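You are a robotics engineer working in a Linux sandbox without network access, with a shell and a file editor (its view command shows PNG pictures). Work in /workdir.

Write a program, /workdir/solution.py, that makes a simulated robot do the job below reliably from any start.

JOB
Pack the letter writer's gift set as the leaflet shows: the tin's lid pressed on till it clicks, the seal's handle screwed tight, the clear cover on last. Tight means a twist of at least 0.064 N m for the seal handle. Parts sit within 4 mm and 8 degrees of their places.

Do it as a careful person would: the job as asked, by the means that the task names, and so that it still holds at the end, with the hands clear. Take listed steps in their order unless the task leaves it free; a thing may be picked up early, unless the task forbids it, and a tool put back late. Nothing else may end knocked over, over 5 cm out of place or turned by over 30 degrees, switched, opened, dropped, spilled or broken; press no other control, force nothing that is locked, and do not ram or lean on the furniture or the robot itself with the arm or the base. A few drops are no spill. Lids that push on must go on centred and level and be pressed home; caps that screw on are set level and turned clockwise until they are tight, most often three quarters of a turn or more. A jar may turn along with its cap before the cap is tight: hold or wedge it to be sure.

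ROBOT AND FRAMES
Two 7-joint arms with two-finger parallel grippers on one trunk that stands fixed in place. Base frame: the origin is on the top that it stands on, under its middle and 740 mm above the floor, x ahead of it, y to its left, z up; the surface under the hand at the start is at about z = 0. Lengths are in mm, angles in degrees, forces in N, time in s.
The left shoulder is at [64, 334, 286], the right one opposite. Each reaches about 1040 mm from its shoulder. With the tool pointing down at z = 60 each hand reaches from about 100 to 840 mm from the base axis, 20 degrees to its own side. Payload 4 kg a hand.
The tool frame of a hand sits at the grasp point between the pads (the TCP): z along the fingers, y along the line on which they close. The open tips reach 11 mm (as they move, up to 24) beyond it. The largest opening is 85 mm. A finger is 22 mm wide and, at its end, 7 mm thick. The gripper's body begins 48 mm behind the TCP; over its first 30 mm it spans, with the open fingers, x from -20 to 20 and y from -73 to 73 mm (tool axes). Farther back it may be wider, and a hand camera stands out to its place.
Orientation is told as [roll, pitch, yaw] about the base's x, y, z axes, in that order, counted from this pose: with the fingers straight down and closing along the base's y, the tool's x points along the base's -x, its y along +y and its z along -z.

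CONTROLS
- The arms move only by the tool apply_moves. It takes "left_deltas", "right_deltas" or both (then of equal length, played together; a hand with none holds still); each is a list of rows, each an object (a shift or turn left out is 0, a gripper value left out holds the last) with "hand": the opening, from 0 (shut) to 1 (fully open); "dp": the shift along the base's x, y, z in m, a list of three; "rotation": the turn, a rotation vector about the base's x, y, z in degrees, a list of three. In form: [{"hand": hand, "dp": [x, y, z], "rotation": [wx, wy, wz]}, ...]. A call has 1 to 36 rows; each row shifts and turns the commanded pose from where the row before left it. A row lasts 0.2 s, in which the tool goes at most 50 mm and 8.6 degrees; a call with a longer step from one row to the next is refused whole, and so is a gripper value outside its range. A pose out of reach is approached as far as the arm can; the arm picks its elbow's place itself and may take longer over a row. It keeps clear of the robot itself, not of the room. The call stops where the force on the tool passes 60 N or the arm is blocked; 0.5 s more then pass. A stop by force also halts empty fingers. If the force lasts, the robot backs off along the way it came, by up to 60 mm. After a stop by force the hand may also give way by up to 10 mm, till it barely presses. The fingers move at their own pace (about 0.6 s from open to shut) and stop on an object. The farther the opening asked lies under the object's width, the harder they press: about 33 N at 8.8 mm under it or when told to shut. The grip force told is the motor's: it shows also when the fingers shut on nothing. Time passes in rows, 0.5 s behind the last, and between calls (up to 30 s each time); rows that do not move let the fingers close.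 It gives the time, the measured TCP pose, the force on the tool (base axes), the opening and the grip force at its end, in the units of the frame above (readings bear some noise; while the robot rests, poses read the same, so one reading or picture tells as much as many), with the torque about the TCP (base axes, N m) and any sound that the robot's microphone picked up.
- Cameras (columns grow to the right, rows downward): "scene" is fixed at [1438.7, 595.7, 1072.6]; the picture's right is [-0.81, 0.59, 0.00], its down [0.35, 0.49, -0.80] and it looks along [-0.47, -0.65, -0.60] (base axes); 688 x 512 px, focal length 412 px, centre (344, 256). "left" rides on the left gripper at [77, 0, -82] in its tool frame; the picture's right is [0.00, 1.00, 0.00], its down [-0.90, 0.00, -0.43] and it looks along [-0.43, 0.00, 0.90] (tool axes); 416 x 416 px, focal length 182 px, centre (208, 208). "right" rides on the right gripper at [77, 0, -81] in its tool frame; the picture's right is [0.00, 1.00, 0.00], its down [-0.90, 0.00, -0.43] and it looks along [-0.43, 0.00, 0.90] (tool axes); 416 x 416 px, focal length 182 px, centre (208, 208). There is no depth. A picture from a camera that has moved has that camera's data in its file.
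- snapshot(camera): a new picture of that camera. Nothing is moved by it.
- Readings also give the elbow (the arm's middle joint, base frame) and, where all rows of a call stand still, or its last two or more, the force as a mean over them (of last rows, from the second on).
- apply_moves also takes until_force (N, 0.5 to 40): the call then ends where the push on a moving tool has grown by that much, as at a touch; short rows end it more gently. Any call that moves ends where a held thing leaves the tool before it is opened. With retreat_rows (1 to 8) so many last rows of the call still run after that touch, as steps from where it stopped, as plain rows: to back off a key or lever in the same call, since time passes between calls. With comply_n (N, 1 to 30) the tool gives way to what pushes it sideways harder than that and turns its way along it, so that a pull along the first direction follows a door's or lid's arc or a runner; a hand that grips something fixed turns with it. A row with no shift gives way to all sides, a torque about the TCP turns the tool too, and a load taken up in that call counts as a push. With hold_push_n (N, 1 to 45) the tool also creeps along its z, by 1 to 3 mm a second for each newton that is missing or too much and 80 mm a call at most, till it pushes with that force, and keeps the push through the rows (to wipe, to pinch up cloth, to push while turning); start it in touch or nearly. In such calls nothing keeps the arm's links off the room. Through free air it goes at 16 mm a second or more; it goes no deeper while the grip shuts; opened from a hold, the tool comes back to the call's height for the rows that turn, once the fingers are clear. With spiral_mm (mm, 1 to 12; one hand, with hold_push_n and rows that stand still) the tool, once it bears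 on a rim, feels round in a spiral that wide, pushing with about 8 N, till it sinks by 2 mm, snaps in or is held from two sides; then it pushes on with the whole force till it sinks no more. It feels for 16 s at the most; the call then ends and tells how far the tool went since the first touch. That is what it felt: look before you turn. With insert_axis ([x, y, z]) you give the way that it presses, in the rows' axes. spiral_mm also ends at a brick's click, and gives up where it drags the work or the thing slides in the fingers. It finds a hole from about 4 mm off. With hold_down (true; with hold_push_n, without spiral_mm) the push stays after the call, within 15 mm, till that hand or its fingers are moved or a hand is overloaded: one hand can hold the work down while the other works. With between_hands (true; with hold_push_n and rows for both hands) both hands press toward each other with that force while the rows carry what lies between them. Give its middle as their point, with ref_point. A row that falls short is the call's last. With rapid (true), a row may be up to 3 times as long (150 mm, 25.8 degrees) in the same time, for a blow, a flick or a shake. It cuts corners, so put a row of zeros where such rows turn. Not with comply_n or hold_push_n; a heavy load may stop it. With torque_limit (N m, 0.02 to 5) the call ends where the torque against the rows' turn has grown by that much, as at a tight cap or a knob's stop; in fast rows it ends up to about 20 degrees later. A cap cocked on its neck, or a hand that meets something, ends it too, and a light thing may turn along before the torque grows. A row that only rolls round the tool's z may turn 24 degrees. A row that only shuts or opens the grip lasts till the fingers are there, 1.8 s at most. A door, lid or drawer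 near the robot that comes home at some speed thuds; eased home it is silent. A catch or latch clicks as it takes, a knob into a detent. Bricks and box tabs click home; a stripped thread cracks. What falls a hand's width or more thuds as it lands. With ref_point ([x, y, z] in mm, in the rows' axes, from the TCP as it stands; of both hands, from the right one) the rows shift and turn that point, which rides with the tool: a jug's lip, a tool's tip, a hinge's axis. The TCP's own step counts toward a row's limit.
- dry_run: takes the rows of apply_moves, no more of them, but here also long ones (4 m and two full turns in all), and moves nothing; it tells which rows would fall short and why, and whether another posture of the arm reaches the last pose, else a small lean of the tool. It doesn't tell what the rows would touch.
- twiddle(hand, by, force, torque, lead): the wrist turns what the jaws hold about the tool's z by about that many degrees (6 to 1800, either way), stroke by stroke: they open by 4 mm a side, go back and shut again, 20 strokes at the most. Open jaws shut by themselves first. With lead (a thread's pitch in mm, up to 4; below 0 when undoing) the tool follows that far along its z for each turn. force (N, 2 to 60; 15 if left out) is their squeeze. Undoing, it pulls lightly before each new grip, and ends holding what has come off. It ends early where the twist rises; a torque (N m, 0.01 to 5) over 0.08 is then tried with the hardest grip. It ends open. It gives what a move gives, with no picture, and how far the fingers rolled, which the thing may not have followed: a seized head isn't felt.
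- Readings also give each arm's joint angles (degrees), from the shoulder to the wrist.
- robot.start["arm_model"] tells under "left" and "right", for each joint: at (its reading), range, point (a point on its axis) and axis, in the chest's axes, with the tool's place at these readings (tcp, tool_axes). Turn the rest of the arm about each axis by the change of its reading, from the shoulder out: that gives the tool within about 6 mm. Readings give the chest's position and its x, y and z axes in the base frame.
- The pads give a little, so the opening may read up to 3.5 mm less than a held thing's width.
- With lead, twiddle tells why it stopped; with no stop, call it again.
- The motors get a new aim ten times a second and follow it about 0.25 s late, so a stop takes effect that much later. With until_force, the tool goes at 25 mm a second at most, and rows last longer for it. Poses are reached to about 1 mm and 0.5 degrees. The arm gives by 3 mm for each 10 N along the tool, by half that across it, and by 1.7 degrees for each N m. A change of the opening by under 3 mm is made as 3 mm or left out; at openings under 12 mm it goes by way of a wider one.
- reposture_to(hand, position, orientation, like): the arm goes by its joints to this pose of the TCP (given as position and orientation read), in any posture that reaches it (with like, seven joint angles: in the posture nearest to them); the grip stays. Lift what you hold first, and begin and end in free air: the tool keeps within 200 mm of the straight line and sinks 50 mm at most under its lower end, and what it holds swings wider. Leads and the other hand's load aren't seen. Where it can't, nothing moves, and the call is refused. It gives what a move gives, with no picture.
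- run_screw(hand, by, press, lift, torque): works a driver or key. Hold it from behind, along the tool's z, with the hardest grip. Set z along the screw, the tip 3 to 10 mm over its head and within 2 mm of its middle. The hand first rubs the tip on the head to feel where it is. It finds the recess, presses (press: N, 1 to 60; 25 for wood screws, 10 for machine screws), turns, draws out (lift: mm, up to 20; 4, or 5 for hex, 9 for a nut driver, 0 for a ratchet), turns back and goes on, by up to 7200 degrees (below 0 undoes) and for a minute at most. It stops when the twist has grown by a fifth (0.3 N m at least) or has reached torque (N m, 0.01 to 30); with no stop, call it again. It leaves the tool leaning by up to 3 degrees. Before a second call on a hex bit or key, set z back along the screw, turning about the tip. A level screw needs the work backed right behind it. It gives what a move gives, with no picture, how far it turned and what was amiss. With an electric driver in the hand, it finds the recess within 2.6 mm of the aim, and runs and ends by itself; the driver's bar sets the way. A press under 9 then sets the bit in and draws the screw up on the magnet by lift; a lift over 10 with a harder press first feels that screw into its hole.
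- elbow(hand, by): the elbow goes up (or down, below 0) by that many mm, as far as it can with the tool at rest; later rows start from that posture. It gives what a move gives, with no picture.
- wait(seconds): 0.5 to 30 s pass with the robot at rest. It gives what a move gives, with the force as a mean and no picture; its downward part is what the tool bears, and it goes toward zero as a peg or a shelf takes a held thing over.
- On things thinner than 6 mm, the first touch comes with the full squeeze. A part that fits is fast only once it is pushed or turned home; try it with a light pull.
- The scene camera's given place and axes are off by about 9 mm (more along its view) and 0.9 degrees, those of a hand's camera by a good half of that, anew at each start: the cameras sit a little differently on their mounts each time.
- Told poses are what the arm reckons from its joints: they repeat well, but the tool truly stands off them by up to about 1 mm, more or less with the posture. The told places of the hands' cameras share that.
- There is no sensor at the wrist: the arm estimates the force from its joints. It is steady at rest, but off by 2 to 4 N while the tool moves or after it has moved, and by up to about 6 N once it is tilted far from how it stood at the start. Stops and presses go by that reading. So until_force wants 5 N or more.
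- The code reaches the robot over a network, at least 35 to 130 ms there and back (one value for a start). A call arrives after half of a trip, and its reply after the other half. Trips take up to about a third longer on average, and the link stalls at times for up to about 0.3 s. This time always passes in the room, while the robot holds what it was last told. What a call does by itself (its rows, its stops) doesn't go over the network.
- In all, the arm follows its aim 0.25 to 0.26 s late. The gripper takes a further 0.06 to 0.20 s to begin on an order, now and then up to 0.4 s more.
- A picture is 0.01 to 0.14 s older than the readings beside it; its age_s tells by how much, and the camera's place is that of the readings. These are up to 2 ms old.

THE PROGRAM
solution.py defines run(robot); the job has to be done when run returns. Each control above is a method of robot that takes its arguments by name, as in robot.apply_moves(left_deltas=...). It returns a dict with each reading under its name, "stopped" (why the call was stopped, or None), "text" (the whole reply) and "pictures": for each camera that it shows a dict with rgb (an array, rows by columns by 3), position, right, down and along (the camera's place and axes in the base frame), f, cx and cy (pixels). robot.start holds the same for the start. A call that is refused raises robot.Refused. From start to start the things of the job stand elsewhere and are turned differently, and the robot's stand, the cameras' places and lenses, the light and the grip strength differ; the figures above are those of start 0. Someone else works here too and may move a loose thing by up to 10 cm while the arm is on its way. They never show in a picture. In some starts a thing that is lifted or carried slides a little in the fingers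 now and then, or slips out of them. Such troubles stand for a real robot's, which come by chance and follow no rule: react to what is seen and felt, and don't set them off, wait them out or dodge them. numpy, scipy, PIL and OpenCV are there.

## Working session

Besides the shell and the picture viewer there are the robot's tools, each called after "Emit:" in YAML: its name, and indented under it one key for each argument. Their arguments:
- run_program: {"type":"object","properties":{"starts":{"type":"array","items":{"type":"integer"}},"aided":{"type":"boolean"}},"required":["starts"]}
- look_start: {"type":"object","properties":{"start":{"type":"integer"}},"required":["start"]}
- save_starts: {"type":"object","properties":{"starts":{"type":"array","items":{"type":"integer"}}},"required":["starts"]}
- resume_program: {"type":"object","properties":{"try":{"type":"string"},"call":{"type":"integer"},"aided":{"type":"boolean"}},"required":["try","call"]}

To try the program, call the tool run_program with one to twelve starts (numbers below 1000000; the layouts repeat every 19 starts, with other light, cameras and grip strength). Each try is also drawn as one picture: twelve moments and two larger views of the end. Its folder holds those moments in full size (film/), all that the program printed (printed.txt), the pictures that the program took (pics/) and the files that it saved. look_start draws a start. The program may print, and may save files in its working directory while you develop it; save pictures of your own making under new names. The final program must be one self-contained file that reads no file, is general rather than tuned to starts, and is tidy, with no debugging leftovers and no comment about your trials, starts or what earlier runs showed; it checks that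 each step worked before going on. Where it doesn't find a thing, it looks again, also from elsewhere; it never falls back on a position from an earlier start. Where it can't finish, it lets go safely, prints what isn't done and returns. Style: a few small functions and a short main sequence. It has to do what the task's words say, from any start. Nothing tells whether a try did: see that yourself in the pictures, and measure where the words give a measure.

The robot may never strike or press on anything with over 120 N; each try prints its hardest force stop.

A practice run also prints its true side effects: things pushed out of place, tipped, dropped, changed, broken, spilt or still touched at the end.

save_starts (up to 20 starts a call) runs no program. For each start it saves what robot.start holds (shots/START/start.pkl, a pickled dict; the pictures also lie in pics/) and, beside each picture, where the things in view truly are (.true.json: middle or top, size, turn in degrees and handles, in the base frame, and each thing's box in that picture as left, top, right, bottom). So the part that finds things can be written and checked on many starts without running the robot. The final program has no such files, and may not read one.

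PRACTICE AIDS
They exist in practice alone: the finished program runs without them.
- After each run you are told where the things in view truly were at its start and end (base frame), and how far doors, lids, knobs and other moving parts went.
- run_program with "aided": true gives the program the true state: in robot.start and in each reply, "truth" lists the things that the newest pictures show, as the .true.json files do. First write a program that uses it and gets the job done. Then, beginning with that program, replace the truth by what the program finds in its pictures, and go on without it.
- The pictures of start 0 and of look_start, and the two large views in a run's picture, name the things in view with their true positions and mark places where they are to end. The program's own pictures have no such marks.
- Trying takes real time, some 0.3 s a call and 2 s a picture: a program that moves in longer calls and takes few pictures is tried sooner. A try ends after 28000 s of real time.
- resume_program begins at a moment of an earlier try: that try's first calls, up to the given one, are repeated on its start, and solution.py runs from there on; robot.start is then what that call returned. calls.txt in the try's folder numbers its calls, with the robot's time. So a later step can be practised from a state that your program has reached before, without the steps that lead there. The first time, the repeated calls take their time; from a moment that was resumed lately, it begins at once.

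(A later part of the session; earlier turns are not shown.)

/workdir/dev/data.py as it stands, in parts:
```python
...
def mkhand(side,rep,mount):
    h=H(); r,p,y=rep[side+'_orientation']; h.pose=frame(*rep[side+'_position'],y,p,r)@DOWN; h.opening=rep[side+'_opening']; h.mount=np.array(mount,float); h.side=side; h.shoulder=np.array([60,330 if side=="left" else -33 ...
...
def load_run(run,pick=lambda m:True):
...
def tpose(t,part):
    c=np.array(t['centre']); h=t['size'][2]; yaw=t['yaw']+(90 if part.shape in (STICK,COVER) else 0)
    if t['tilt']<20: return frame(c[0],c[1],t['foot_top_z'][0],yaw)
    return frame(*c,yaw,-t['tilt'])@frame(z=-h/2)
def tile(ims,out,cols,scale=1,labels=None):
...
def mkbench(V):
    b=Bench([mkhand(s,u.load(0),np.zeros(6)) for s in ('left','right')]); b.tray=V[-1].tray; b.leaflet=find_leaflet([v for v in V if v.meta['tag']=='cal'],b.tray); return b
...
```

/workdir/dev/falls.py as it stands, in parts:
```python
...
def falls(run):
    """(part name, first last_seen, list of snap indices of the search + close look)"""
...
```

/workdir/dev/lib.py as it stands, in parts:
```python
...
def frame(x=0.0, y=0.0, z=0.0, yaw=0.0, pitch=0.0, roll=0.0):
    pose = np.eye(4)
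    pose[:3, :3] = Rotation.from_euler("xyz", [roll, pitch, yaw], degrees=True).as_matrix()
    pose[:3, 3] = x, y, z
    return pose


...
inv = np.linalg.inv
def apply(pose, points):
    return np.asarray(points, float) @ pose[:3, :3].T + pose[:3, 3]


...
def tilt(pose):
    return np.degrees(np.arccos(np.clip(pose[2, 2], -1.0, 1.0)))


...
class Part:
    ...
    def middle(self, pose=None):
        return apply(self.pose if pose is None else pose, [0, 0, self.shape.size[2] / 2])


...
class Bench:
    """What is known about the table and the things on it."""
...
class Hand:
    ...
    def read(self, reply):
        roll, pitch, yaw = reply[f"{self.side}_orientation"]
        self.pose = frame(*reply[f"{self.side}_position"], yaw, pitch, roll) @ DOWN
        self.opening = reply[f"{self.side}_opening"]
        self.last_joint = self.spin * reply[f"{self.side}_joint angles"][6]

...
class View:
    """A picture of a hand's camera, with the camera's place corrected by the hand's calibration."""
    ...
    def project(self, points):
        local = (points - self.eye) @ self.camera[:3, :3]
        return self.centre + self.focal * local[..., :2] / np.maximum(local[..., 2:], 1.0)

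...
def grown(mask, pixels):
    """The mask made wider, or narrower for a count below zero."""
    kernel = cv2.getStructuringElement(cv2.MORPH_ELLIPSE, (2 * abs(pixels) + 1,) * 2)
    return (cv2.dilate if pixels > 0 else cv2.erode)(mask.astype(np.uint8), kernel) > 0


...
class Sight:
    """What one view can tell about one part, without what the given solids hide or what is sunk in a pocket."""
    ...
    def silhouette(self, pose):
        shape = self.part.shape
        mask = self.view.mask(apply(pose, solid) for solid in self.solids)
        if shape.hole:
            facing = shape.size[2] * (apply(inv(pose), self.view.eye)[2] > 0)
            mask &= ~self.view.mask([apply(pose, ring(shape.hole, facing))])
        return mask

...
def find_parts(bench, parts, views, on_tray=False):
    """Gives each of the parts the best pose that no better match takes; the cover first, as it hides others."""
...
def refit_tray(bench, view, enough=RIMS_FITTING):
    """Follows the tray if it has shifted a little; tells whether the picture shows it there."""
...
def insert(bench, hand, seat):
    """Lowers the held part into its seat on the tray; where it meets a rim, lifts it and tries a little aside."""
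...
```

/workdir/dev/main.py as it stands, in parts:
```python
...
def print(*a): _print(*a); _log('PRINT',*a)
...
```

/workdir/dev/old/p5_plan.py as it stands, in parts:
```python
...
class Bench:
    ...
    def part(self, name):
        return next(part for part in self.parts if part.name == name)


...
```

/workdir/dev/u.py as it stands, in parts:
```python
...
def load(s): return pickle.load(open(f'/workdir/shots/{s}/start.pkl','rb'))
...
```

View /workdir/pics/a.png

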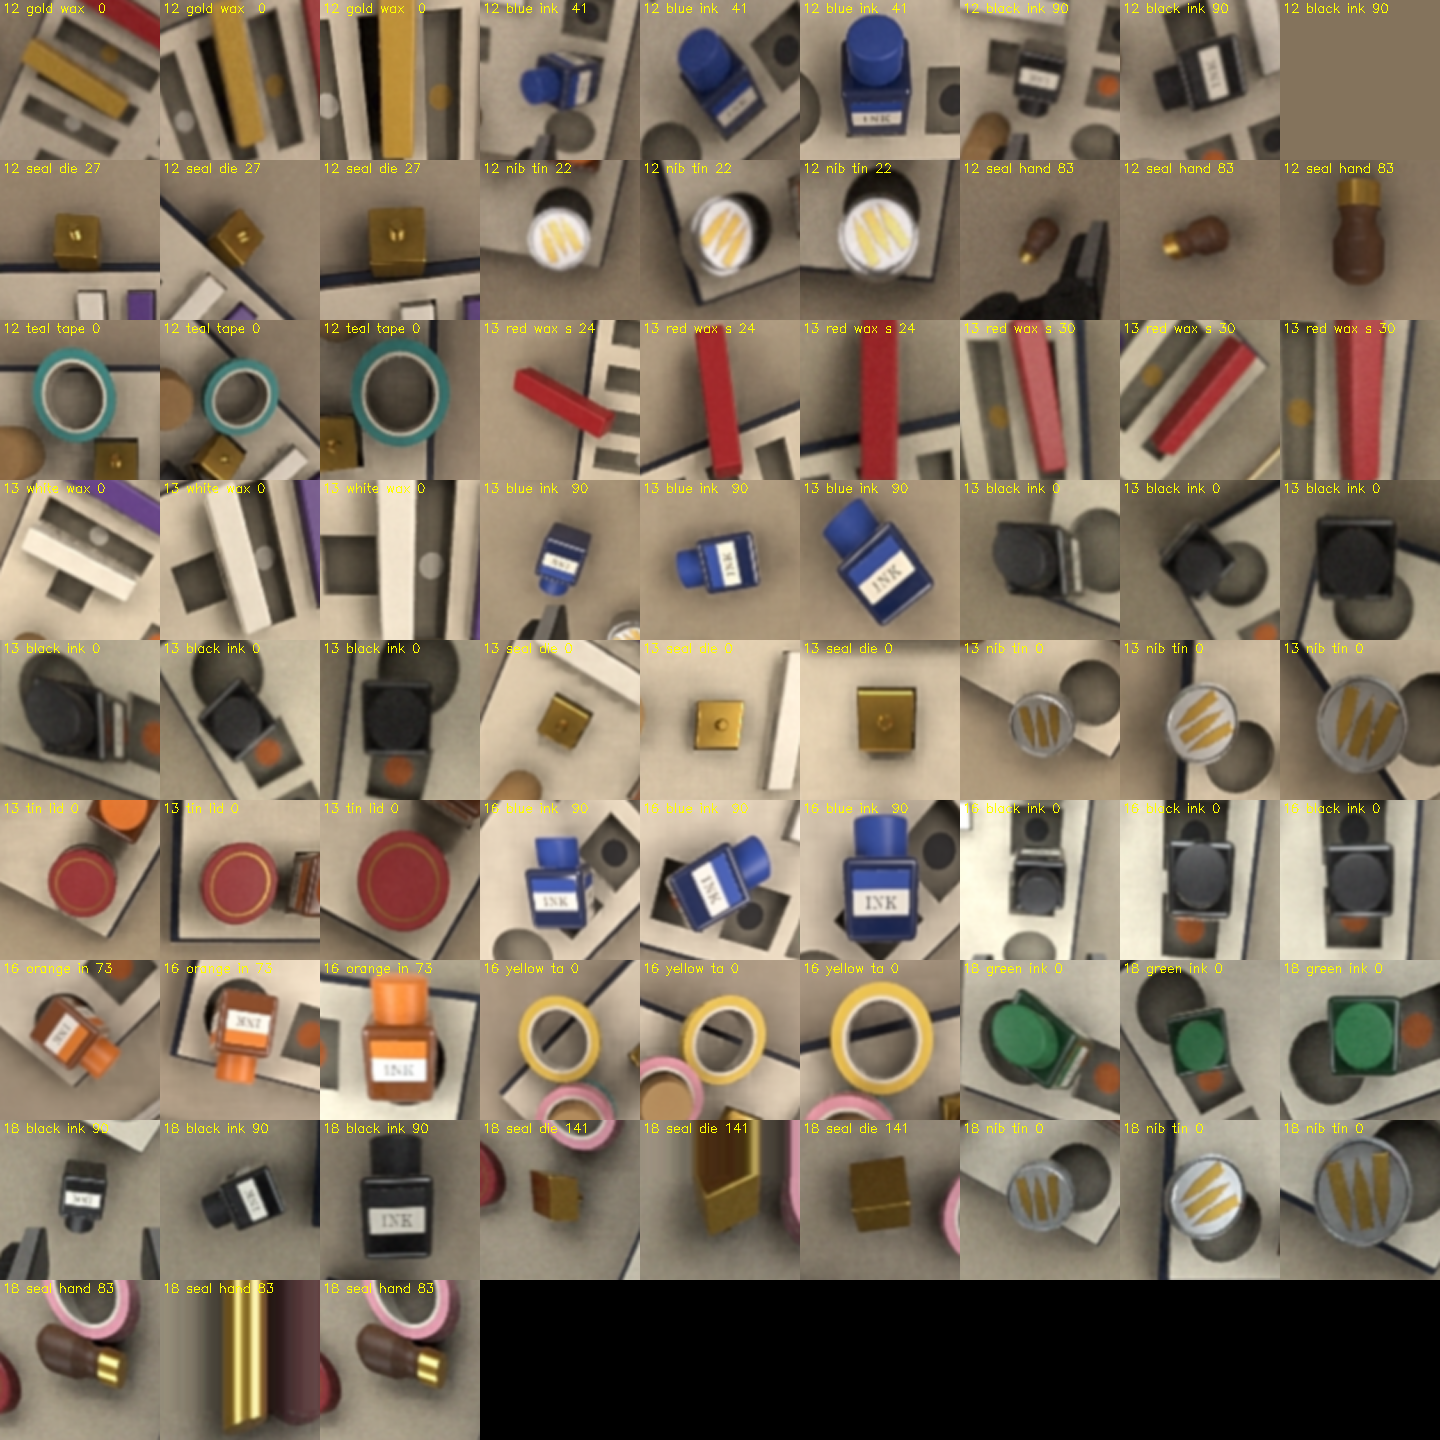

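```bash
cd /workdir/dev; cat > mkfalls.py <<'EOF'
from falls import *
import sys,os
D=pickle.load(open('falls.pkl','rb')) if os.path.exists('falls.pkl') else {}
for run in sys.argv[1:]:
    F=falls(run); ks={k for f in F for k in f[1][:3]+f[2]}; i=iter(range(10**6))
    W=load_run(run,lambda m:next(i) in ks or m['tag']=='cal'); V={v.k:v for v in W}; b=mkbench(W)
    for name,S,C in F:
        if not S: continue
        views=[V[k] for k in (S[:3] if len(S)==3 or len(S)>=8 and len(S)!=7 and NEAR3 else S[:2]+(C if len(S)==2 else []))] if (NEAR3:=int(run[:3])>15) or True else 0
        truth=views[-1].meta['truth']
        D[run,name,S[0]]=dict(tray=b.tray,leaflet=b.leaflet,truth=truth,views=[(dict(v.meta['pic'],rgb=np.array(Image.open(v.file).convert('RGB'))),v.meta['side'],v.meta['rep'],v.hand.mount,v.hand.table_colour) for v in views])
pickle.dump(D,open('falls.pkl','wb')); print(len(D))
EOF
sed -i 's/        views=\[V\[k\] for k in .*/        views=[V[k] for k in (S[:3] if int(run[:3])>15 else S[:2]+(C if len(S)==2 else []))]/' mkfalls.py
python3 mkfalls.py 015_start12 015_start13 015_start16 015_start18 013_start14 013_start4 013_start8 013_start2 014_start1 014_start6 014_start10
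cat > t30.py <<'EOF'
from data import *
import sys,time,lib
def case(key,d):
    V=[]
    for pic,side,rep,mount,col in d['views']:
        h=mkhand(side,rep,mount); h.table_colour=col; V.append(View(pic,h))
    b=Bench([mkhand(s,u.load(0),np.zeros(6)) for s in ('left','right')]); b.tray=d['tray']; b.leaflet=d['leaflet']
    for p in b.parts:
        if p.name==key[1]: part=p
        elif p.name in d['truth']: p.pose=tpose(d['truth'][p.name],p)
        else: p.pose=frame(2000,2000)
    part.last_seen=np.array(d['truth'][part.name]['centre'])+[15,-10,30.]; refit_tray(b,V[0])
    return b,part,V
if __name__=='__main__':
  D=pickle.load(open('falls.pkl','rb')); bad=0; ims=[]; lab=[]; T=time.time()
  for key,d in D.items():
    if len(sys.argv)>1 and not any(a in key[1] or a in key[0] for a in sys.argv[1:]): continue
    b,p,V=case(key,d); t=d['truth'][p.name]; t0=time.time(); find_fallen(b,p,V)
    loc=apply(inv(b.tray),t['centre']).round(0)
    if p.pose is None: print(key[0],key[2],p.name,'NOT FOUND',loc,t['tilt']); bad+=1; pose=None
    else:
        e=p.middle()-t['centre']; dt=tilt(p.pose)-t['tilt']; pose=p.pose
        if np.abs(e).max()>3.5 or abs(dt)>12: bad+=1; print(key[0],key[2],p.name,len(V),'err',e.round(1),'tilt',round(tilt(p.pose)),'true',t['tilt'],loc)
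        else: continue
    for v in (V+V)[:3]:
        c=tuple(map(float,v.project(np.array(t['centre'],float)))); crop=lambda a:cv2.resize(cv2.getRectSubPix(a.astype(np.float32),(90,90),c),(200,200),interpolation=cv2.INTER_CUBIC); im=crop(v.rgb)
        if pose is not None: m=crop(Sight(v,p).silhouette(pose))>.5; im[m&~grown(m,-1)]=(255,0,255)
        ims.append(im); lab.append(f'{key[0][-2:]} {key[2]} {t["tilt"]}')
  print('bad',bad,'of',len(D),'time',round(time.time()-T))
  if ims: tile(ims[:36],'a.png',6,1,lab)
EOF
cat > /tmp/old.py <<'EOF'
import sys; sys.path.insert(0,'/workdir/dev')
import t30,lib
def find_fallen(b,p,V):
    lib.find_parts(b,[p],V)
    if p.pose is None: lib.find_parts(b,[p],V,on_tray=True)
src=open('/workdir/dev/t30.py').read(); g={'__name__':'__main__','find_fallen':find_fallen}; exec(src,g)
EOF
python3 /tmp/old.py
```

```text
37
015_start12 37 blue ink bottle 3 err [-0.   1.4 -3.7] tilt 67 true 41 [-33.  36.  38.]
015_start12 92 seal die 3 err [ 0.3  1.  -4. ] tilt 0 true 27 [92. -6. 16.]
015_start12 101 nib tin 3 err [ 0.8 -2.2  4.4] tilt 3 true 22 [-45.  98.  29.]
015_start13 19 red wax stick 3 err [ 0.   0.  -2.1] tilt 8 true 30 [ 38. -97.  26.]
015_start13 39 white wax stick 3 err [ 3.7  1.2 -0.7] tilt 1 true 0 [33.  4. 28.]
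015_start13 63 black ink bottle 3 err [ -1.4   9.4 -20. ] tilt 0 true 0 [-59. 108.  43.]
015_start16 45 black ink bottle 3 err [0.8 0.2 6.3] tilt 5 true 0 [-49.  18.  43.]
015_start18 19 gold wax stick 3 err [ -31.8 -319.6   -0.5] tilt 0 true 1 [ 41. 478.   8.]
015_start18 55 green ink bottle 3 err [-1.3 -0.5  5.6] tilt 3 true 0 [-39.  65.  43.]
015_start18 81 seal die 3 err [-0.5 -1.3  1. ] tilt 0 true 141 [127.  48.  11.]
015_start18 99 nib tin 3 err [ 0.2 -1.8 -5.6] tilt 4 true 0 [-31. 105.  31.]
013_start14 67 black ink bottle 3 err [-0.3 -0.5  3.7] tilt 6 true 0 [-45.  -4.  35.]
bad 12 of 37 time 23
```

```bash
cd /workdir/dev; ls; wc -l p*.py; cat build.sh; cat p0_geom.py p1_set.py
```

```text
R.txt
__pycache__
ba.pkl
ba.py
base.py
brief.sh
build.sh
data.py
ed.py
ev.sh
falls.pkl
falls.py
leaf.py
lib.py
m1.py
m2.py
main.py
mech.py
mkfalls.py
ms.py
old
p0_geom.py
p1_set.py
p2_hand.py
p3_view.py
p4_parts.py
p5_plan.py
p6_job.py
rec.py
sheet.py
show.py
stats.py
stress.py
t1.py
t10.py
t11.py
t12.py
t13.py
t14.py
t15.py
t16.py
t17.py
t18.py
t19.py
t2.py
t20.py
t21.py
t22.py
t23.py
t24.py
t25.py
t26.py
t27.py
t3.py
t30.py
t4.py
t5.py
t6.py
t7.py
t8.py
t9.py
trays.pkl
u.py
x1.py
x2.py
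  115 p0_geom.py
  144 p1_set.py
  194 p2_hand.py
  211 p3_view.py
  163 p4_parts.py
  202 p5_plan.py
  285 p6_job.py
 1314 total
cd /workdir/dev; cat p0_geom.py p1_set.py p2_hand.py p3_view.py $(ls p4_*.py 2>/dev/null) p5_plan.py p6_job.py > lib.py
(cat lib.py; echo "import sys; sys.path.insert(0,'/workdir/dev')"; cat $1) > ../solution.py
python3 -c "import ast;ast.parse(open('/workdir/solution.py').read())"
"""Packs the letter writer's gift set as its leaflet shows.

Lengths are in mm, angles in degrees; a pose is a 4x4 matrix in the base frame.
The tray's frame has x toward its front (away from the leaflet) and its origin on the table.
"""
import itertools
import re
from contextlib import suppress
from dataclasses import dataclass, field, replace
from functools import cache, cached_property

import cv2
import numpy as np
from scipy.ndimage import maximum_filter1d
from scipy.spatial.transform import Rotation


# ---------------------------------------------------------------- geometry

def frame(x=0.0, y=0.0, z=0.0, yaw=0.0, pitch=0.0, roll=0.0):
    pose = np.eye(4)
    pose[:3, :3] = Rotation.from_euler("xyz", [roll, pitch, yaw], degrees=True).as_matrix()
    pose[:3, 3] = x, y, z
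    return pose


DOWN = np.diag([-1.0, 1.0, -1.0, 1.0])
inv = np.linalg.inv


def apply(pose, points):
    return np.asarray(points, float) @ pose[:3, :3].T + pose[:3, 3]


def shifted(pose, x=0.0, y=0.0, z=0.0):
    return frame(x, y, z) @ pose


def at_height(pose, z):
    return shifted(pose, z=z - pose[2, 3])


def nudged(pose, change):
    """The pose after a shift and a turn (rotation vector) in its own axes."""
    step = np.eye(4)
    step[:3, :3] = Rotation.from_rotvec(change[3:6], degrees=True).as_matrix()
    step[:3, 3] = change[:3]
    return pose @ step


def wrap(angle):
    return (angle + 180.0) % 360.0 - 180.0


def heading(vector):
    return np.degrees(np.arctan2(vector[1], vector[0]))


def gap(a, b):
    return np.linalg.norm(a[:2, 3] - b[:2, 3])


def tilt(pose):
    return np.degrees(np.arccos(np.clip(pose[2, 2], -1.0, 1.0)))


def tool_angles(pose):
    """Yaw, pitch and roll of a tool pose, as the robot tells them."""
    x, y, z = (pose @ DOWN)[:3, :3].T
    return np.array([heading(x), -np.degrees(np.arcsin(np.clip(x[2], -1.0, 1.0))), heading([z[2], y[2]])])


def between(start, goal, share):
    """The pose that lies a share of the way from start to goal."""
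    change = inv(start) @ goal
    return nudged(start, share * np.r_[change[:3, 3], Rotation.from_matrix(change[:3, :3]).as_rotvec(degrees=True)])


def unit(vectors):
    return vectors / np.maximum(np.linalg.norm(vectors, axis=-1, keepdims=True), 1e-9)


def ring(radius, z, count=24):
    angle = np.arange(count) * 2 * np.pi / count
    return np.c_[radius * np.cos(angle), radius * np.sin(angle), np.full(count, float(z))]


def lathe(*profile):
    """Corner points of a convex turned solid, given as (radius, height) pairs."""
    return np.vstack([ring(radius, z) for radius, z in profile])


def block(length, width, height, bevel=0.0):
    """Corner points of a box with rounded edges that stands on z = 0."""
    signs = np.array(list(itertools.product((-1, 1), repeat=3)))
    ball = np.array([v for v in itertools.product((0, 1), repeat=3) if any(v)], float)
    ball *= bevel / np.linalg.norm(ball, axis=1, keepdims=True)
    corner = np.array([length, width, height]) / 2 - bevel + ball
    return np.unique((signs[:, None] * corner).reshape(-1, 3), axis=0) + [0, 0, height / 2]


def lattice(*axes):
    return np.stack(np.meshgrid(*axes, indexing="ij"), -1).reshape(-1, len(axes)).astype(float)


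def solve(misses, start, tolerance, stiffness, rounds=3):
    """Robust least squares; stiffness draws each unknown toward zero."""
    values, stiffness = np.array(start, float), np.square(stiffness) * np.ones(len(start))
    for _ in range(rounds):
        miss = misses(values)
        slopes = np.array([misses(values + 0.01 * axis) - miss for axis in np.eye(len(values))]) / 0.01
        weighted = slopes / (1 + (miss / tolerance) ** 2)
        values -= np.linalg.solve(weighted @ slopes.T + np.diag(stiffness), weighted @ miss + stiffness * values)
    return values, misses(values)



# ---------------------------------------------------------------- the gift set

TRAY_SIZE, TRAY_TOP, POCKET_FLOOR = (150.0, 230.0), 20.0, 12.0
BOTTLE_POCKETS = [(-45.0, -88.0 + 42.0 * i) for i in range(4)]
STICK_POCKETS = [(30.0, -98.0 + 29.0 * i) for i in range(4)]
TIN_POCKET, DIE_POCKET, POST = (-45.0, 86.0), (30.0, 28.0), (35.0, 84.0)
LEAFLET_SIZE, LEAFLET_LEAN = (420.0, 297.0), 27.5
WORK_AREA = (-340.0, -480.0), (290.0, 560.0)        # corners in the tray's frame

# Ranges of hue, saturation and value in a picture that is evened out to TABLE_COLOUR.
TABLE_COLOUR = np.array([1.0, 0.89, 0.72])
COLOURS = {
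    "table": (29, 43, 0.235, 0.37, 0.4, 1.35),
    "red": (345, 371, 0.36, 1, 0, 9),
    "pink": (340, 376, 0.17, 0.45, 0.7, 9),
    "orange": (14, 28, 0.5, 1, 1.0, 9),
    "amber": (14, 28, 0.62, 1, 0.4, 9),
    "brown": (13, 29, 0.34, 1, 0, 1.0),
    "gold": (35, 50, 0.52, 1, 0, 9),
    "nib": (34, 66, 0.41, 1, 0, 9),
    "glint": (44, 66, 0.1, 1, 1.3, 9),
    "green": (62, 146, 0.12, 1, 0, 1.3),
    "teal": (146, 200, 0.15, 1, 0, 9),
    "blue": (205, 256, 0.1, 1, 0, 9),
    "purple": (257, 320, 0.12, 1, 0, 9),
    "black": (0, 360, 0, 0.24, 0, 0.68),
    "steel": (0, 360, 0, 0.22, 0.5, 9),
    "white": (20, 66, 0, 0.23, 1.1, 9),
}


@dataclass(eq=False)
class Shape:
    solids: list        # convex pieces as corner points; the part stands on z = 0
    size: tuple         # length, width, height
    turns: int          # how often it looks the same in a full turn; 0 if it is round
    widths: tuple       # between the fingers, across y and across x; one value for a round grip
    pinch: float        # height of the fingertips over its foot
    waist: float = 0.0  # where on its axis it is taken when it lies; 0 if that makes no difference
    hole: float = 0.0   # radius of its bore
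    clear: tuple = ()   # pieces that no picture shows


STICK = Shape([block(70, 15, 15, 1.0)], (70, 15, 15), 2, (15, 70), 6.5)
BOTTLE = Shape([block(30, 30, 30, 3.0), lathe((11, 30), (11, 45), (10, 46))], (30, 30, 46), 4, (30, 30), 15, waist=19)
DIE = Shape([block(24, 24, 14, 0.5), lathe((3, 14), (3, 23))], (24, 24, 24), 4, (24, 24), 6.5, waist=8)
TIN = Shape([lathe((18.7, 0), (18.7, 21))], (38, 38, 22), 0, (38,), 10)
LID = Shape([lathe((19.7, 0), (19.7, 9), (19, 10))], (40, 40, 10), 0, (40,), 2)
HANDLE = Shape([lathe((9.5, 0), (9.5, 10)), lathe((7.5, 10), (7.5, 14)), lathe((7.5, 14), (12, 24), (12, 35), (6, 41))],
               (24, 24, 41), 0, (24,), 20, waist=28.5)
ROLL = Shape([lathe((21, 0), (21, 15))], (42, 42, 15), 0, (42,), 3, waist=8, hole=16.0)
COVER = Shape([block(155.2, 15.8, 0.4) + [0, 0, 67.3], lathe((11, 68), (12.9, 79), (12.9, 89), (11.5, 90.5))],
              (158, 238, 91), 2, (26,), 72, clear=(block(158, 238, 68),))


@dataclass(eq=False)
class Part:
    name: str
    shape: Shape
    marks: list         # groups of colours; one of each group always shows
    colours: tuple      # its other colours
    place: tuple        # of its foot, in the tray's frame
    pose: np.ndarray = None
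    last_seen: np.ndarray = None
    packed: bool = False
    failed: list = field(default_factory=list)      # plans that went wrong

    def lose(self):
        self.last_seen, self.pose = self.last_seen if self.pose is None else self.middle(), None

    def solids(self, pose=None):
        return [apply(self.pose if pose is None else pose, solid) for solid in (*self.shape.solids, *self.shape.clear)]

    def middle(self, pose=None):
        return apply(self.pose if pose is None else pose, [0, 0, self.shape.size[2] / 2])


def gift_set():
    """The parts in the leaflet's order."""
    brass, glass = ("gold", "glint"), ("black", "steel")
    parts = [Part(f"{colour} wax stick", STICK, [(colour,)], (), (*pocket, POCKET_FLOOR))
             for colour, pocket in zip(("red", "gold", "purple", "white"), STICK_POCKETS)]
    inks = (("blue",), glass), (("green",), glass), (("black",), glass), (("orange", "amber"), ("brown", "steel"))
    parts += [Part(f"{ink[0]} ink bottle", BOTTLE, [ink], colours, (*pocket, POCKET_FLOOR))
              for (ink, colours), pocket in zip(inks, BOTTLE_POCKETS)]
    parts += [Part("seal die", DIE, [brass], (), (*DIE_POCKET, POCKET_FLOOR)),
              Part("nib tin", TIN, [("nib", "glint"), ("steel",)], (), (*TIN_POCKET, POCKET_FLOOR)),
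              Part("seal handle", HANDLE, [("brown",)], brass, (*DIE_POCKET, 31.0)),
              Part("tin lid", LID, [("red",)], ("brown",), (*TIN_POCKET, 29.0))]
    parts += [Part(f"{name} tape roll", ROLL, [(colour,)], (), (*POST, TRAY_TOP + 15.0 * i))
              for i, (name, colour) in enumerate((("teal", "teal"), ("pink", "pink"), ("yellow", "gold")))]
    return parts + [Part("clear cover", COVER, [brass], ("red", "pink"), (0.0, 0.0, 8.0))]


@dataclass
class Bench:
    """What is known about the table and the things on it."""
    hands: list
    parts: list = field(default_factory=gift_set)
    tray: np.ndarray = None
    leaflet: np.ndarray = None      # on its lower edge, z up along the sheet

    def known(self):
        return [part for part in self.parts if part.pose is not None]

    def missing(self):
        return [part for part in self.parts if part.pose is None]

    def beneath(self, part):
        """The parts that this one is put on."""
        return [other for other in self.parts if other.place[:2] == part.place[:2] and other.place < part.place]

    def place(self, part):
        return self.tray @ frame(*part.place)

    def beside_tray(self, point):
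        """How far a point lies outside the tray's outline."""
        return np.max(np.abs(apply(inv(self.tray), point)[:2]) - np.divide(TRAY_SIZE, 2))

    def move_tray(self, pose):
        for part in self.parts:
            if part.packed:
                part.pose = pose @ inv(self.tray) @ part.pose
        self.tray = pose

    def tray_solid(self):
        return apply(self.tray, block(TRAY_SIZE[0] + 8, TRAY_SIZE[1] + 8, TRAY_TOP))

    def post_solid(self):
        return apply(self.tray @ frame(*POST), lathe((14, TRAY_TOP), (14, 62)))

    def fixtures(self):
        """Convex solids round the camera mast, the arms' feet and the leaflet, which stands like a tent."""
        solids = [lathe((52, 0), (52, 45)), lathe((20, 0), (20, 800)), block(186, 54, 47) + [-17, 0, 45]]
        solids += [lathe((50, 0), (50, 340)) + [*hand.shoulder[:2], 0] for hand in self.hands]
        if self.leaflet is not None:
            width, height = LEAFLET_SIZE
            backward = -0.61 * unit(self.leaflet[:3, 0] * [1, 1, 0])
            for up in np.arange(0, height, 5.0):
                front = apply(self.leaflet, lattice([2], (-width / 2 - 2, width / 2 + 2), [up]))
                solids.append(np.vstack([front, front + (height + 10 - up) * backward]) + [0, 0, 5])
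        return solids
```

```bash
cd /workdir/dev; cat p2_hand.py p3_view.py
```

```text
# ---------------------------------------------------------------- the hands

FULL_OPENING, CAMERA_AHEAD = 85.0, 77.0
UPPER_ARM, FOREARM, WRIST_TO_TCP = 420.8, 314.3, 309.5
BRISK, CAREFUL, CREEPING = 46.0, 22.0, 3.5      # mm in a row


class Trouble(Exception):
    """A step went wrong; the caller looks again and decides what to do."""


def tip_reach(opening):
    """How far the fingertips stand beyond the TCP."""
    return np.sqrt(57.0 ** 2 - (opening / 2 - 5.4) ** 2) - 32.4


@cache
def finger_points(opening):
    """Points on the two fingers and their links, in the tool's frame."""
    tip, inner = tip_reach(opening), opening / 2
    sections = [(tip - back, 11.0, inner, inner + thick)
                for back, thick in ((0, 7), (6, 7), (12, 7.5), (19, 9), (25, 13), (31, 17), (38, 21))]
    sections += [(tip - 48, 19.0, inner, inner + 28), (-38.0, 20.0, inner / 2, 44 + opening / 3)]
    return np.vstack([lattice(np.linspace(-x, x, 5), side * np.linspace(near, far, 3), [z])
                      for z, x, near, far in sections for side in (-1, 1)])


BODY_POINTS = np.vstack([lattice((-20, 0, 20), np.linspace(-73, 73, 11), (-48, -78)),
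                         *[ring(radius, -back, 16) for radius, back in ((38, 72), (42, 105), (47, 150),
                                                                        (48, 200), (48, 250), (50, 310))],
                         lattice((45, 60, 80, 100), (-25, 0, 25), (-68, -90, -115))])


@dataclass
class Load:
    part: Part
    width: float
    hold: np.ndarray        # the part's pose in the tool's frame


def stepped(poses, step):
    """The way through the poses, with one pose for each row."""
    way = poses[:1]
    for start, goal in zip(poses, poses[1:]):
        turn = np.degrees(Rotation.from_matrix((inv(start) @ goal)[:3, :3]).magnitude())
        count = int(np.ceil(max(np.linalg.norm((goal - start)[:3, 3]) / (step + 2), turn / 8.2, 1)))
        way += [between(start, goal, (i + 1) / count) for i in range(count)]
    return way


class Hand:
    """One arm with its gripper and camera."""

    def __init__(self, robot, side):
        self.robot, self.side = robot, side
        model = robot.start["arm_model"][side]
        self.shoulder = np.array([*model["point"][0][:2], robot.start["chest position"][2]])
        self.spin = -np.sign(np.dot(model["axis"][6], np.array(model["tool_axes"])[2]))
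        self.home = self.from_polar(400.0, 20.0 * np.sign(self.shoulder[1]), 340.0, 0.0)
        self.mount, self.table_colour = np.zeros(6), None
        self.jaws, self.load, self.clicked = FULL_OPENING, None, False
        self.read(robot.start)
        self.aim = self.pose

    def wrist(self, pose):
        return apply(pose, [0, 0, -WRIST_TO_TCP]) - self.shoulder

    def polar(self, pose):
        """The wrist's distance and bearing from the shoulder, the height, the last joint's turn, pitch and roll."""
        wrist, (yaw, pitch, roll) = self.wrist(pose), tool_angles(pose)
        near = self.last_joint if pose is self.aim else 0.0
        turn = near + wrap(yaw - heading(wrist) - 180.0 - near)
        return np.array([np.hypot(*wrist[:2]), heading(wrist), pose[2, 3], turn, pitch, roll])

    def from_polar(self, radius, bearing, z, turn, pitch=0.0, roll=0.0):
        axes = frame(yaw=bearing + 180.0 + turn, pitch=pitch, roll=roll) @ DOWN
        wrist = apply(frame(*self.shoulder, bearing), [radius, 0, 0])
        return shifted(axes, *(wrist + WRIST_TO_TCP * axes[:3, 2])[:2], z)

    def swing(self, start, goal, bulge, step):
        """Poses that take the wrist round the shoulder, farther out by bulge halfway."""
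        first, last = self.polar(start), self.polar(goal)

        def poses(count):
            return [self.from_polar(*(first + share * (last - first) + np.sin(np.pi * share) * bulge * np.eye(6)[0]))
                    for share in np.linspace(0, 1, count + 1)]
        return poses(int(np.ceil(8 * max(np.max([gap(a, b) for a, b in itertools.pairwise(poses(8))]) / step,
                                         np.linalg.norm((last - first)[3:] + [(last - first)[1], 0, 0]) / 64, 0.1))))

    def reaches(self, pose):
        """Whether the arm gets to a pose, and keeps off the camera mast."""
        wrist = self.wrist(pose)
        along = np.clip(-self.shoulder[:2] @ wrist[:2] / (wrist[:2] @ wrist[:2]), 0, 1)
        return (245 < np.linalg.norm(wrist) < 725 and np.hypot(*wrist[:2]) > 150
                and np.hypot(*(self.shoulder + along * wrist)[:2]) > 95)

    def strain(self, pose):
        """How awkward a tool pose is for the arm; infinite where it can't be had."""
        wrist, turn = self.wrist(pose), abs(self.polar(pose)[3])
        if turn > 155 or not self.reaches(pose):
            return np.inf
        reach, inward = np.linalg.norm(wrist), max(-unit(wrist[:2]) @ pose[:2, 2], 0)
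        return (turn / 100) ** 4 + (max(reach - 600, 0) / 70) ** 2 + (max(340 - reach, 0) / 60) ** 2 + 12 * inward ** 4

    def hull(self, pose, opening):
        """Points on the fingers, the gripper's body and the forearm."""
        wrist = self.wrist(pose)
        reach = np.linalg.norm(wrist)
        bend = np.arccos(np.clip((FOREARM ** 2 + reach ** 2 - UPPER_ARM ** 2) / (2 * FOREARM * reach), -1, 1))
        rise = bend - np.arcsin(wrist[2] / reach)
        to_elbow = np.r_[-np.cos(rise) * unit(wrist[:2]), np.sin(rise)]
        forearm = [self.shoulder + wrist + length * to_elbow + ring(55, -40, 8) for length in (60, 130, 200)]
        return np.vstack([apply(pose, finger_points(round(opening))), apply(pose, BODY_POINTS) - [0, 0, 5], *forearm])

    def read(self, reply):
        roll, pitch, yaw = reply[f"{self.side}_orientation"]
        self.pose = frame(*reply[f"{self.side}_position"], yaw, pitch, roll) @ DOWN
        self.opening = reply[f"{self.side}_opening"]
        self.last_joint = self.spin * reply[f"{self.side}_joint angles"][6]

    def call(self, control, **arguments):
        """Uses a control that moves the arm, and follows the hand and its load; returns the reply."""
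        try:
            reply = getattr(self.robot, control)(**arguments)
        except self.robot.Refused as refusal:
            raise Trouble(f"the {self.side} hand refused: {refusal}") from refusal
        self.read(reply)
        self.clicked |= any(sound in reply["text"].partition("heard")[2] for sound in ("snap", "click"))
        if reply["stopped"] or np.linalg.norm((self.pose - self.aim)[:3, 3]) > 15:
            self.aim = self.pose
        if load := self.load:
            load.part.pose = self.pose @ load.hold
            if reply[f"{self.side}_gripper_force"] < 5 or "left the tool" in reply["text"]:
                load.part.lose()
                self.load = None
                self.grip(load.width + 6)
                raise Trouble("it slipped out of the fingers")
        return reply

    def rows(self, way):
        """Rows along the way, in whole tenths so that no rounding error adds up."""
        rows, position, axes = [], way[0][:3, 3], Rotation.from_matrix(way[0][:3, :3])
        for pose in way[1:]:
            shift = np.round(pose[:3, 3] - position, 1)
            turn = np.round((Rotation.from_matrix(pose[:3, :3]) * axes.inv()).as_rotvec(degrees=True), 1)
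            position, axes = position + shift, Rotation.from_rotvec(turn, degrees=True) * axes
            rows.append({"hand": self.jaws / FULL_OPENING, "dp": (shift / 1000).tolist(), "rotation": turn.tolist()})
        return {f"{self.side}_deltas": rows}

    def play(self, poses, step=BRISK, **options):
        """Moves through the poses; returns why it stopped, or None."""
        way = stepped([self.aim, *poses], step)
        for first in range(0, len(way) - 1, 36):
            piece = way[first:first + 37]
            self.aim = piece[-1]
            stopped = self.call("apply_moves", **self.rows(piece), **options)["stopped"]
            if stopped:
                return stopped
        return None

    def move(self, *poses):
        """Moves through free air, and makes sure of getting there."""
        for way in (poses, poses[-1:], poses[-1:]):
            stopped = self.play(way, CAREFUL if self.load else BRISK)
            miss = np.linalg.norm((self.pose - poses[-1])[:3, 3])
            if stopped or miss > 15:
                break
            if miss < 2.5:
                self.aim = between(self.aim, self.pose, 0.4)
                return
        self.aim = self.pose
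        raise Trouble(f"the {self.side} hand did not get there ({stopped or 'it fell short'})")

    def feel(self, pose):
        """Creeps to a pose, or until it touches; returns how far over it the tool stays."""
        self.play([pose], CREEPING, until_force=7.0)
        self.aim = at_height(self.pose, self.aim[2, 3])
        return self.pose[2, 3] - pose[2, 3]

    def grip(self, opening):
        self.jaws = float(np.clip(opening, 0.0, FULL_OPENING))
        self.play([self.aim])

    def can_follow(self, poses):
        way = [self.aim, *poses[::-len(poses) // 35][::-1]]
        try:
            return "every row is in reach" in self.robot.dry_run(**self.rows(way))["text"]
        except self.robot.Refused:
            return False

    def look(self):
        return View(self.robot.snapshot(camera=self.side)["pictures"][self.side], self)


# ---------------------------------------------------------------- pictures

class View:
    """A picture of a hand's camera, with the camera's place corrected by the hand's calibration."""

    def __init__(self, picture, hand):
        self.hand, self.tool, self.opening = hand, hand.pose, hand.opening
        self.told = np.eye(4)
        self.told[:3] = np.array([picture[key] for key in ("right", "down", "along", "position")]).T
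        self.focal, self.centre = picture["f"], np.array([picture["cx"], picture["cy"]]) - 0.5
        self.rgb = cv2.GaussianBlur(np.asarray(picture["rgb"], np.float32), (0, 0), 0.7)
        self.calibrate(hand.mount)

    def calibrate(self, mount):
        self.camera = nudged(self.told, mount)
        self.eye = self.camera[:3, 3]

    def project(self, points):
        local = (points - self.eye) @ self.camera[:3, :3]
        return self.centre + self.focal * local[..., :2] / np.maximum(local[..., 2:], 1.0)

    def ground(self, pixels, z=0.0):
        """Where the rays through the pixels meet the level z."""
        slope = (np.asarray(pixels, float) - self.centre) / self.focal
        rays = np.concatenate([slope, np.ones_like(slope[..., :1])], -1) @ self.camera[:3, :3].T
        return self.eye + rays * (z - self.eye[2]) / np.minimum(rays[..., 2:], -1e-3)

    def mask(self, solids, grow=0):
        """The pixels that convex solids cover."""
        mask = np.zeros(self.rgb.shape[:2], np.uint8)
        for solid in solids:
            pixels = self.project(solid[(solid - self.eye) @ self.camera[:3, 2] > 15])
            if len(pixels) > 2:
                cv2.fillConvexPoly(mask, cv2.convexHull(np.round(pixels * 8).astype(np.int32)), 1, shift=3)
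        return grown(mask, grow)

    @cached_property
    def free(self):
        """The pixels that the hand's own gripper does not hide."""
        points = apply(self.tool, finger_points(round(self.opening))).reshape(-1, 2, 15, 3)
        hidden = self.mask(points[first:first + 2, side].reshape(-1, 3)
                           for side in (0, 1) for first in range(len(points) - 1))
        hidden[320:] = hidden[0] = hidden[:, [0, -1]] = True
        return ~grown(hidden, 2)

    @cached_property
    def hsv(self):
        """Hue, saturation and value, evened out so that the table has TABLE_COLOUR everywhere."""
        ratio = (self.rgb + 4) / (self.hand.table_colour + 4)
        cast = np.ptp(ratio, axis=2) / ratio.mean(2)
        is_table = (np.exp(-(cast / 0.05) ** 2) * (ratio.mean(2) > 0.5) * self.free)[..., None]
        near = cv2.GaussianBlur(np.dstack([ratio * is_table, is_table]).astype(np.float32), (0, 0), 22) + 0.02
        evened = ratio * near[..., 3:] / near[..., :3] * TABLE_COLOUR
        return cv2.cvtColor(evened.astype(np.float32), cv2.COLOR_RGB2HSV)

    def coloured(self, *names):
        hue, saturation, value = np.moveaxis(self.hsv, 2, 0)
        return np.any([((hue - h0) % 360 <= h1 - h0) & (s0 <= saturation) & (saturation <= s1) & (v0 <= value) & (value <= v1)
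                       for h0, h1, s0, s1, v0, v1 in map(COLOURS.get, names)], axis=0)


def grown(mask, pixels):
    """The mask made wider, or narrower for a count below zero."""
    kernel = cv2.getStructuringElement(cv2.MORPH_ELLIPSE, (2 * abs(pixels) + 1,) * 2)
    return (cv2.dilate if pixels > 0 else cv2.erode)(mask.astype(np.uint8), kernel) > 0


def sample(image, pixels, mode=cv2.INTER_LINEAR):
    pixels = np.clip(pixels, -1e4, 1e4).astype(np.float32)
    if pixels.ndim == 2:
        return sample(image, pixels[None], mode)[0]
    return cv2.remap(image, pixels[..., 0], pixels[..., 1], mode)


def within(mask, pixels):
    return sample(mask.view(np.uint8), pixels, cv2.INTER_NEAREST) > 0


def find_steps(image, pixels, normals, reach, level):
    """Looks along each normal for the steepest rise in level(colours); returns its pixel and its strength."""
    along = np.arange(-reach - 1.0, reach + 1.01, 0.25)
    profile = level(sample(image, pixels[:, None] + along[:, None] * normals[:, None], cv2.INTER_CUBIC))
    response, along = profile[:, 4:] - profile[:, :-4], along[2:-2]
    best = response.argmax(1)
    inner = np.clip(best, 2, len(along) - 3)
    before, peak, after = (response[np.arange(len(best)), inner + k] for k in (-2, 0, 2))
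    offset = along[inner] + 0.25 * (before - after) / np.minimum(before - 2 * peak + after, -1e-3)
    return pixels + np.clip(offset, -reach, reach)[:, None] * normals, np.where(best == inner, peak, 0.0)


def contrast(colours):
    """The greatest difference so far from the colour at which each row begins."""
    return np.maximum.accumulate(np.linalg.norm(colours - colours[:, :1], axis=2), axis=1)


def rectangle_rim(x, y, length, width, spacing=5.0):
    """Points on a level rectangle's sides with their outward normals."""
    rims = []
    for axis, sign in itertools.product((0, 1), (-1, 1)):
        half, across = (length / 2, width / 2)[axis], (width / 2, length / 2)[axis] - 2.5
        rim = np.zeros((int(2 * across / spacing) + 1, 4))
        rim[:, axis], rim[:, 1 - axis], rim[:, 2 + axis] = sign * half, np.linspace(-across, across, len(rim)), sign
        rims.append(rim + [x, y, 0, 0])
    return np.vstack(rims)


def tray_rims():
    """Points on the edges of the tray's top, with normals that point onto the bright top."""
    circle = ring(1.0, 0)[:, :2]
    rims = np.vstack([rectangle_rim(0, 0, *TRAY_SIZE) * [1, 1, -1, -1], rectangle_rim(*DIE_POCKET, 25.8, 25.8),
                      *[rectangle_rim(*pocket, 31.7, 31.7) for pocket in BOTTLE_POCKETS],
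                      *[rectangle_rim(*pocket, 71.8, 16.8) for pocket in STICK_POCKETS],
                      np.c_[TIN_POCKET + 19.7 * circle, circle]])
    return np.c_[rims[:, :2], np.full(len(rims), TRAY_TOP)], np.c_[rims[:, 2:], np.zeros(len(rims))]


RIM_POINTS, RIM_NORMALS = tray_rims()


def match_rims(view, free, tray, reach):
    """Pairs points of the tray's rims with the edges that a picture shows."""
    pixels = view.project(apply(tray, RIM_POINTS))
    along = view.project(apply(tray, RIM_POINTS + 0.1 * np.cross([0, 0, 1], RIM_NORMALS))) - pixels
    onto = view.project(apply(tray, RIM_POINTS + 0.1 * RIM_NORMALS)) - pixels
    normals = unit(along[:, ::-1] * [1, -1])
    normals *= np.sign((normals * onto).sum(1, keepdims=True))
    found, strength = find_steps(view.rgb, pixels, normals, reach, lambda colours: colours.mean(2))
    good = (strength > 5) & within(free, pixels)
    return RIM_POINTS[good], found[good], normals[good]


def level_change(x, y, yaw):
    return np.array([x, y, 0, 0, 0, yaw])


def fit_tray(views, tray, reaches, mount=None, hiding=()):
    """Fits the tray's pose, and the camera's mount if one is given; also tells what share of the rims fits."""
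    def misses(unknown):
        moved = nudged(tray, level_change(*unknown[:3]))
        if mount is not None:
            for view in views:
                view.calibrate(unknown[3:])
        return np.concatenate([((view.project(apply(moved, points)) - found) * normals).sum(1)
                               for view, (points, found, normals) in zip(views, matches)])

    unknown = np.zeros(3) if mount is None else np.r_[np.zeros(3), mount]
    stiffness = [0.3, 0.3, 3.0] if mount is None else [0.1, 0.1, 0.3, 0.4, 0.4, 0.4, 3.0, 3.0, 3.0]
    frees = [view.free & ~view.mask(hiding, 1) for view in views]
    for reach in reaches:
        moved = nudged(tray, level_change(*unknown[:3]))
        matches = [match_rims(view, free, moved, reach) for view, free in zip(views, frees)]
        unknown, miss = solve(misses, unknown, reach / 5, stiffness)
    shown = sum(within(free, view.project(apply(moved, RIM_POINTS))).sum() for view, free in zip(views, frees))
    return nudged(tray, level_change(*unknown[:3])), unknown[3:], np.sum(np.abs(miss) < 0.6) / max(shown, 80)


def tray_pattern(scale):
    """The tray's top as seen from above: bright, with dark pockets."""
    pattern = np.zeros((170, 250), np.float32)
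    pattern[10:160, 10:240] = 1
    pockets = [(p, 32, 32) for p in BOTTLE_POCKETS] + [(p, 72, 17) for p in STICK_POCKETS] + [(DIE_POCKET, 26, 26)]
    for (x, y), length, width in pockets:
        pattern[int(85 + x - length / 2):int(85 + x + length / 2), int(125 + y - width / 2):int(125 + y + width / 2)] = 0
    for (x, y), radius in ((TIN_POCKET, 20), (POST, 14)):
        cv2.circle(pattern, (int(125 + y), int(85 + x)), radius, 0, -1)
    return cv2.resize(pattern, None, fx=1 / scale, fy=1 / scale, interpolation=cv2.INTER_AREA)


def search_tray(view, scale=3.0):
    """The pose of the best match for the tray anywhere in a picture."""
    pattern, grey, finds = tray_pattern(scale), view.rgb.mean(2), []
    span = np.arange(-480, 480, scale)
    plane = lattice(span, span, [TRAY_TOP]).reshape(len(span), len(span), 3)
    for yaw in range(0, 360, 4):
        points = apply(frame(*view.ground([208, 150])[:2], 0, yaw), plane)
        top = sample(grey, view.project(points))
        likeness = cv2.matchTemplate(np.where(top > 0, top, 100).astype(np.float32), pattern, cv2.TM_CCOEFF_NORMED)
        row, column = np.unravel_index(likeness.argmax(), likeness.shape)
        middle = points[row + pattern.shape[0] // 2, column + pattern.shape[1] // 2]
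        finds.append((likeness[row, column], frame(*middle[:2], 0, yaw)))
    return max(finds, key=lambda find: find[0])[1]


def table_colour(views, tray):
    """The colour that a camera gives to the table round the tray."""
    rim = rectangle_rim(0, 0, TRAY_SIZE[0] + 70, TRAY_SIZE[1] + 70)[:, :2]
    pixels = [view.project(apply(tray, np.c_[rim, np.zeros(len(rim))])) for view in views]
    colours = np.vstack([sample(view.rgb, spots)[within(view.free, spots)] for view, spots in zip(views, pixels)])
    brightness = colours.mean(1, keepdims=True)
    return np.median(colours / brightness, axis=0) * np.median(brightness)


def find_leaflet(views, tray):
    """The leaflet's pose: paper, which is paler than the table, within its edges and none beyond them."""
    width, height = LEAFLET_SIZE
    along, up = np.linspace(-0.48, 0.48, 30) * width, np.linspace(0.03, 0.6, 12) * height
    inside = np.vstack([lattice([0], along, [5]), lattice([0], (5 - width / 2, width / 2 - 5), up)])
    outside = np.vstack([lattice([5], along, [-5]), lattice([0], (-5 - width / 2, width / 2 + 5), up)])
    best = np.array([-140.0, 0.0, 0.0])
    for steps in ((8, 8, 2.5), (2, 1, 0.7)):
        trials = best + lattice(np.arange(-8, 9), np.arange(-18, 19), np.arange(-6, 7)) * steps
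        poses = [tray @ frame(x, y, 0, yaw, -LEAFLET_LEAN) for x, y, yaw in trials]
        inner, outer = (np.array([apply(pose, points) for pose in poses]) for points in (inside, outside))
        score = np.zeros(len(poses))
        for view in views:
            pale = np.clip((0.26 - view.hsv[..., 1]) / 0.06, 0, 1)
            a, b = view.project(inner), view.project(outer)
            score += ((sample(pale, a) - sample(pale, b)) * within(view.free, a) * within(view.free, b)).sum(1)
        best = trials[score.argmax()]
    return poses[score.argmax()]
```

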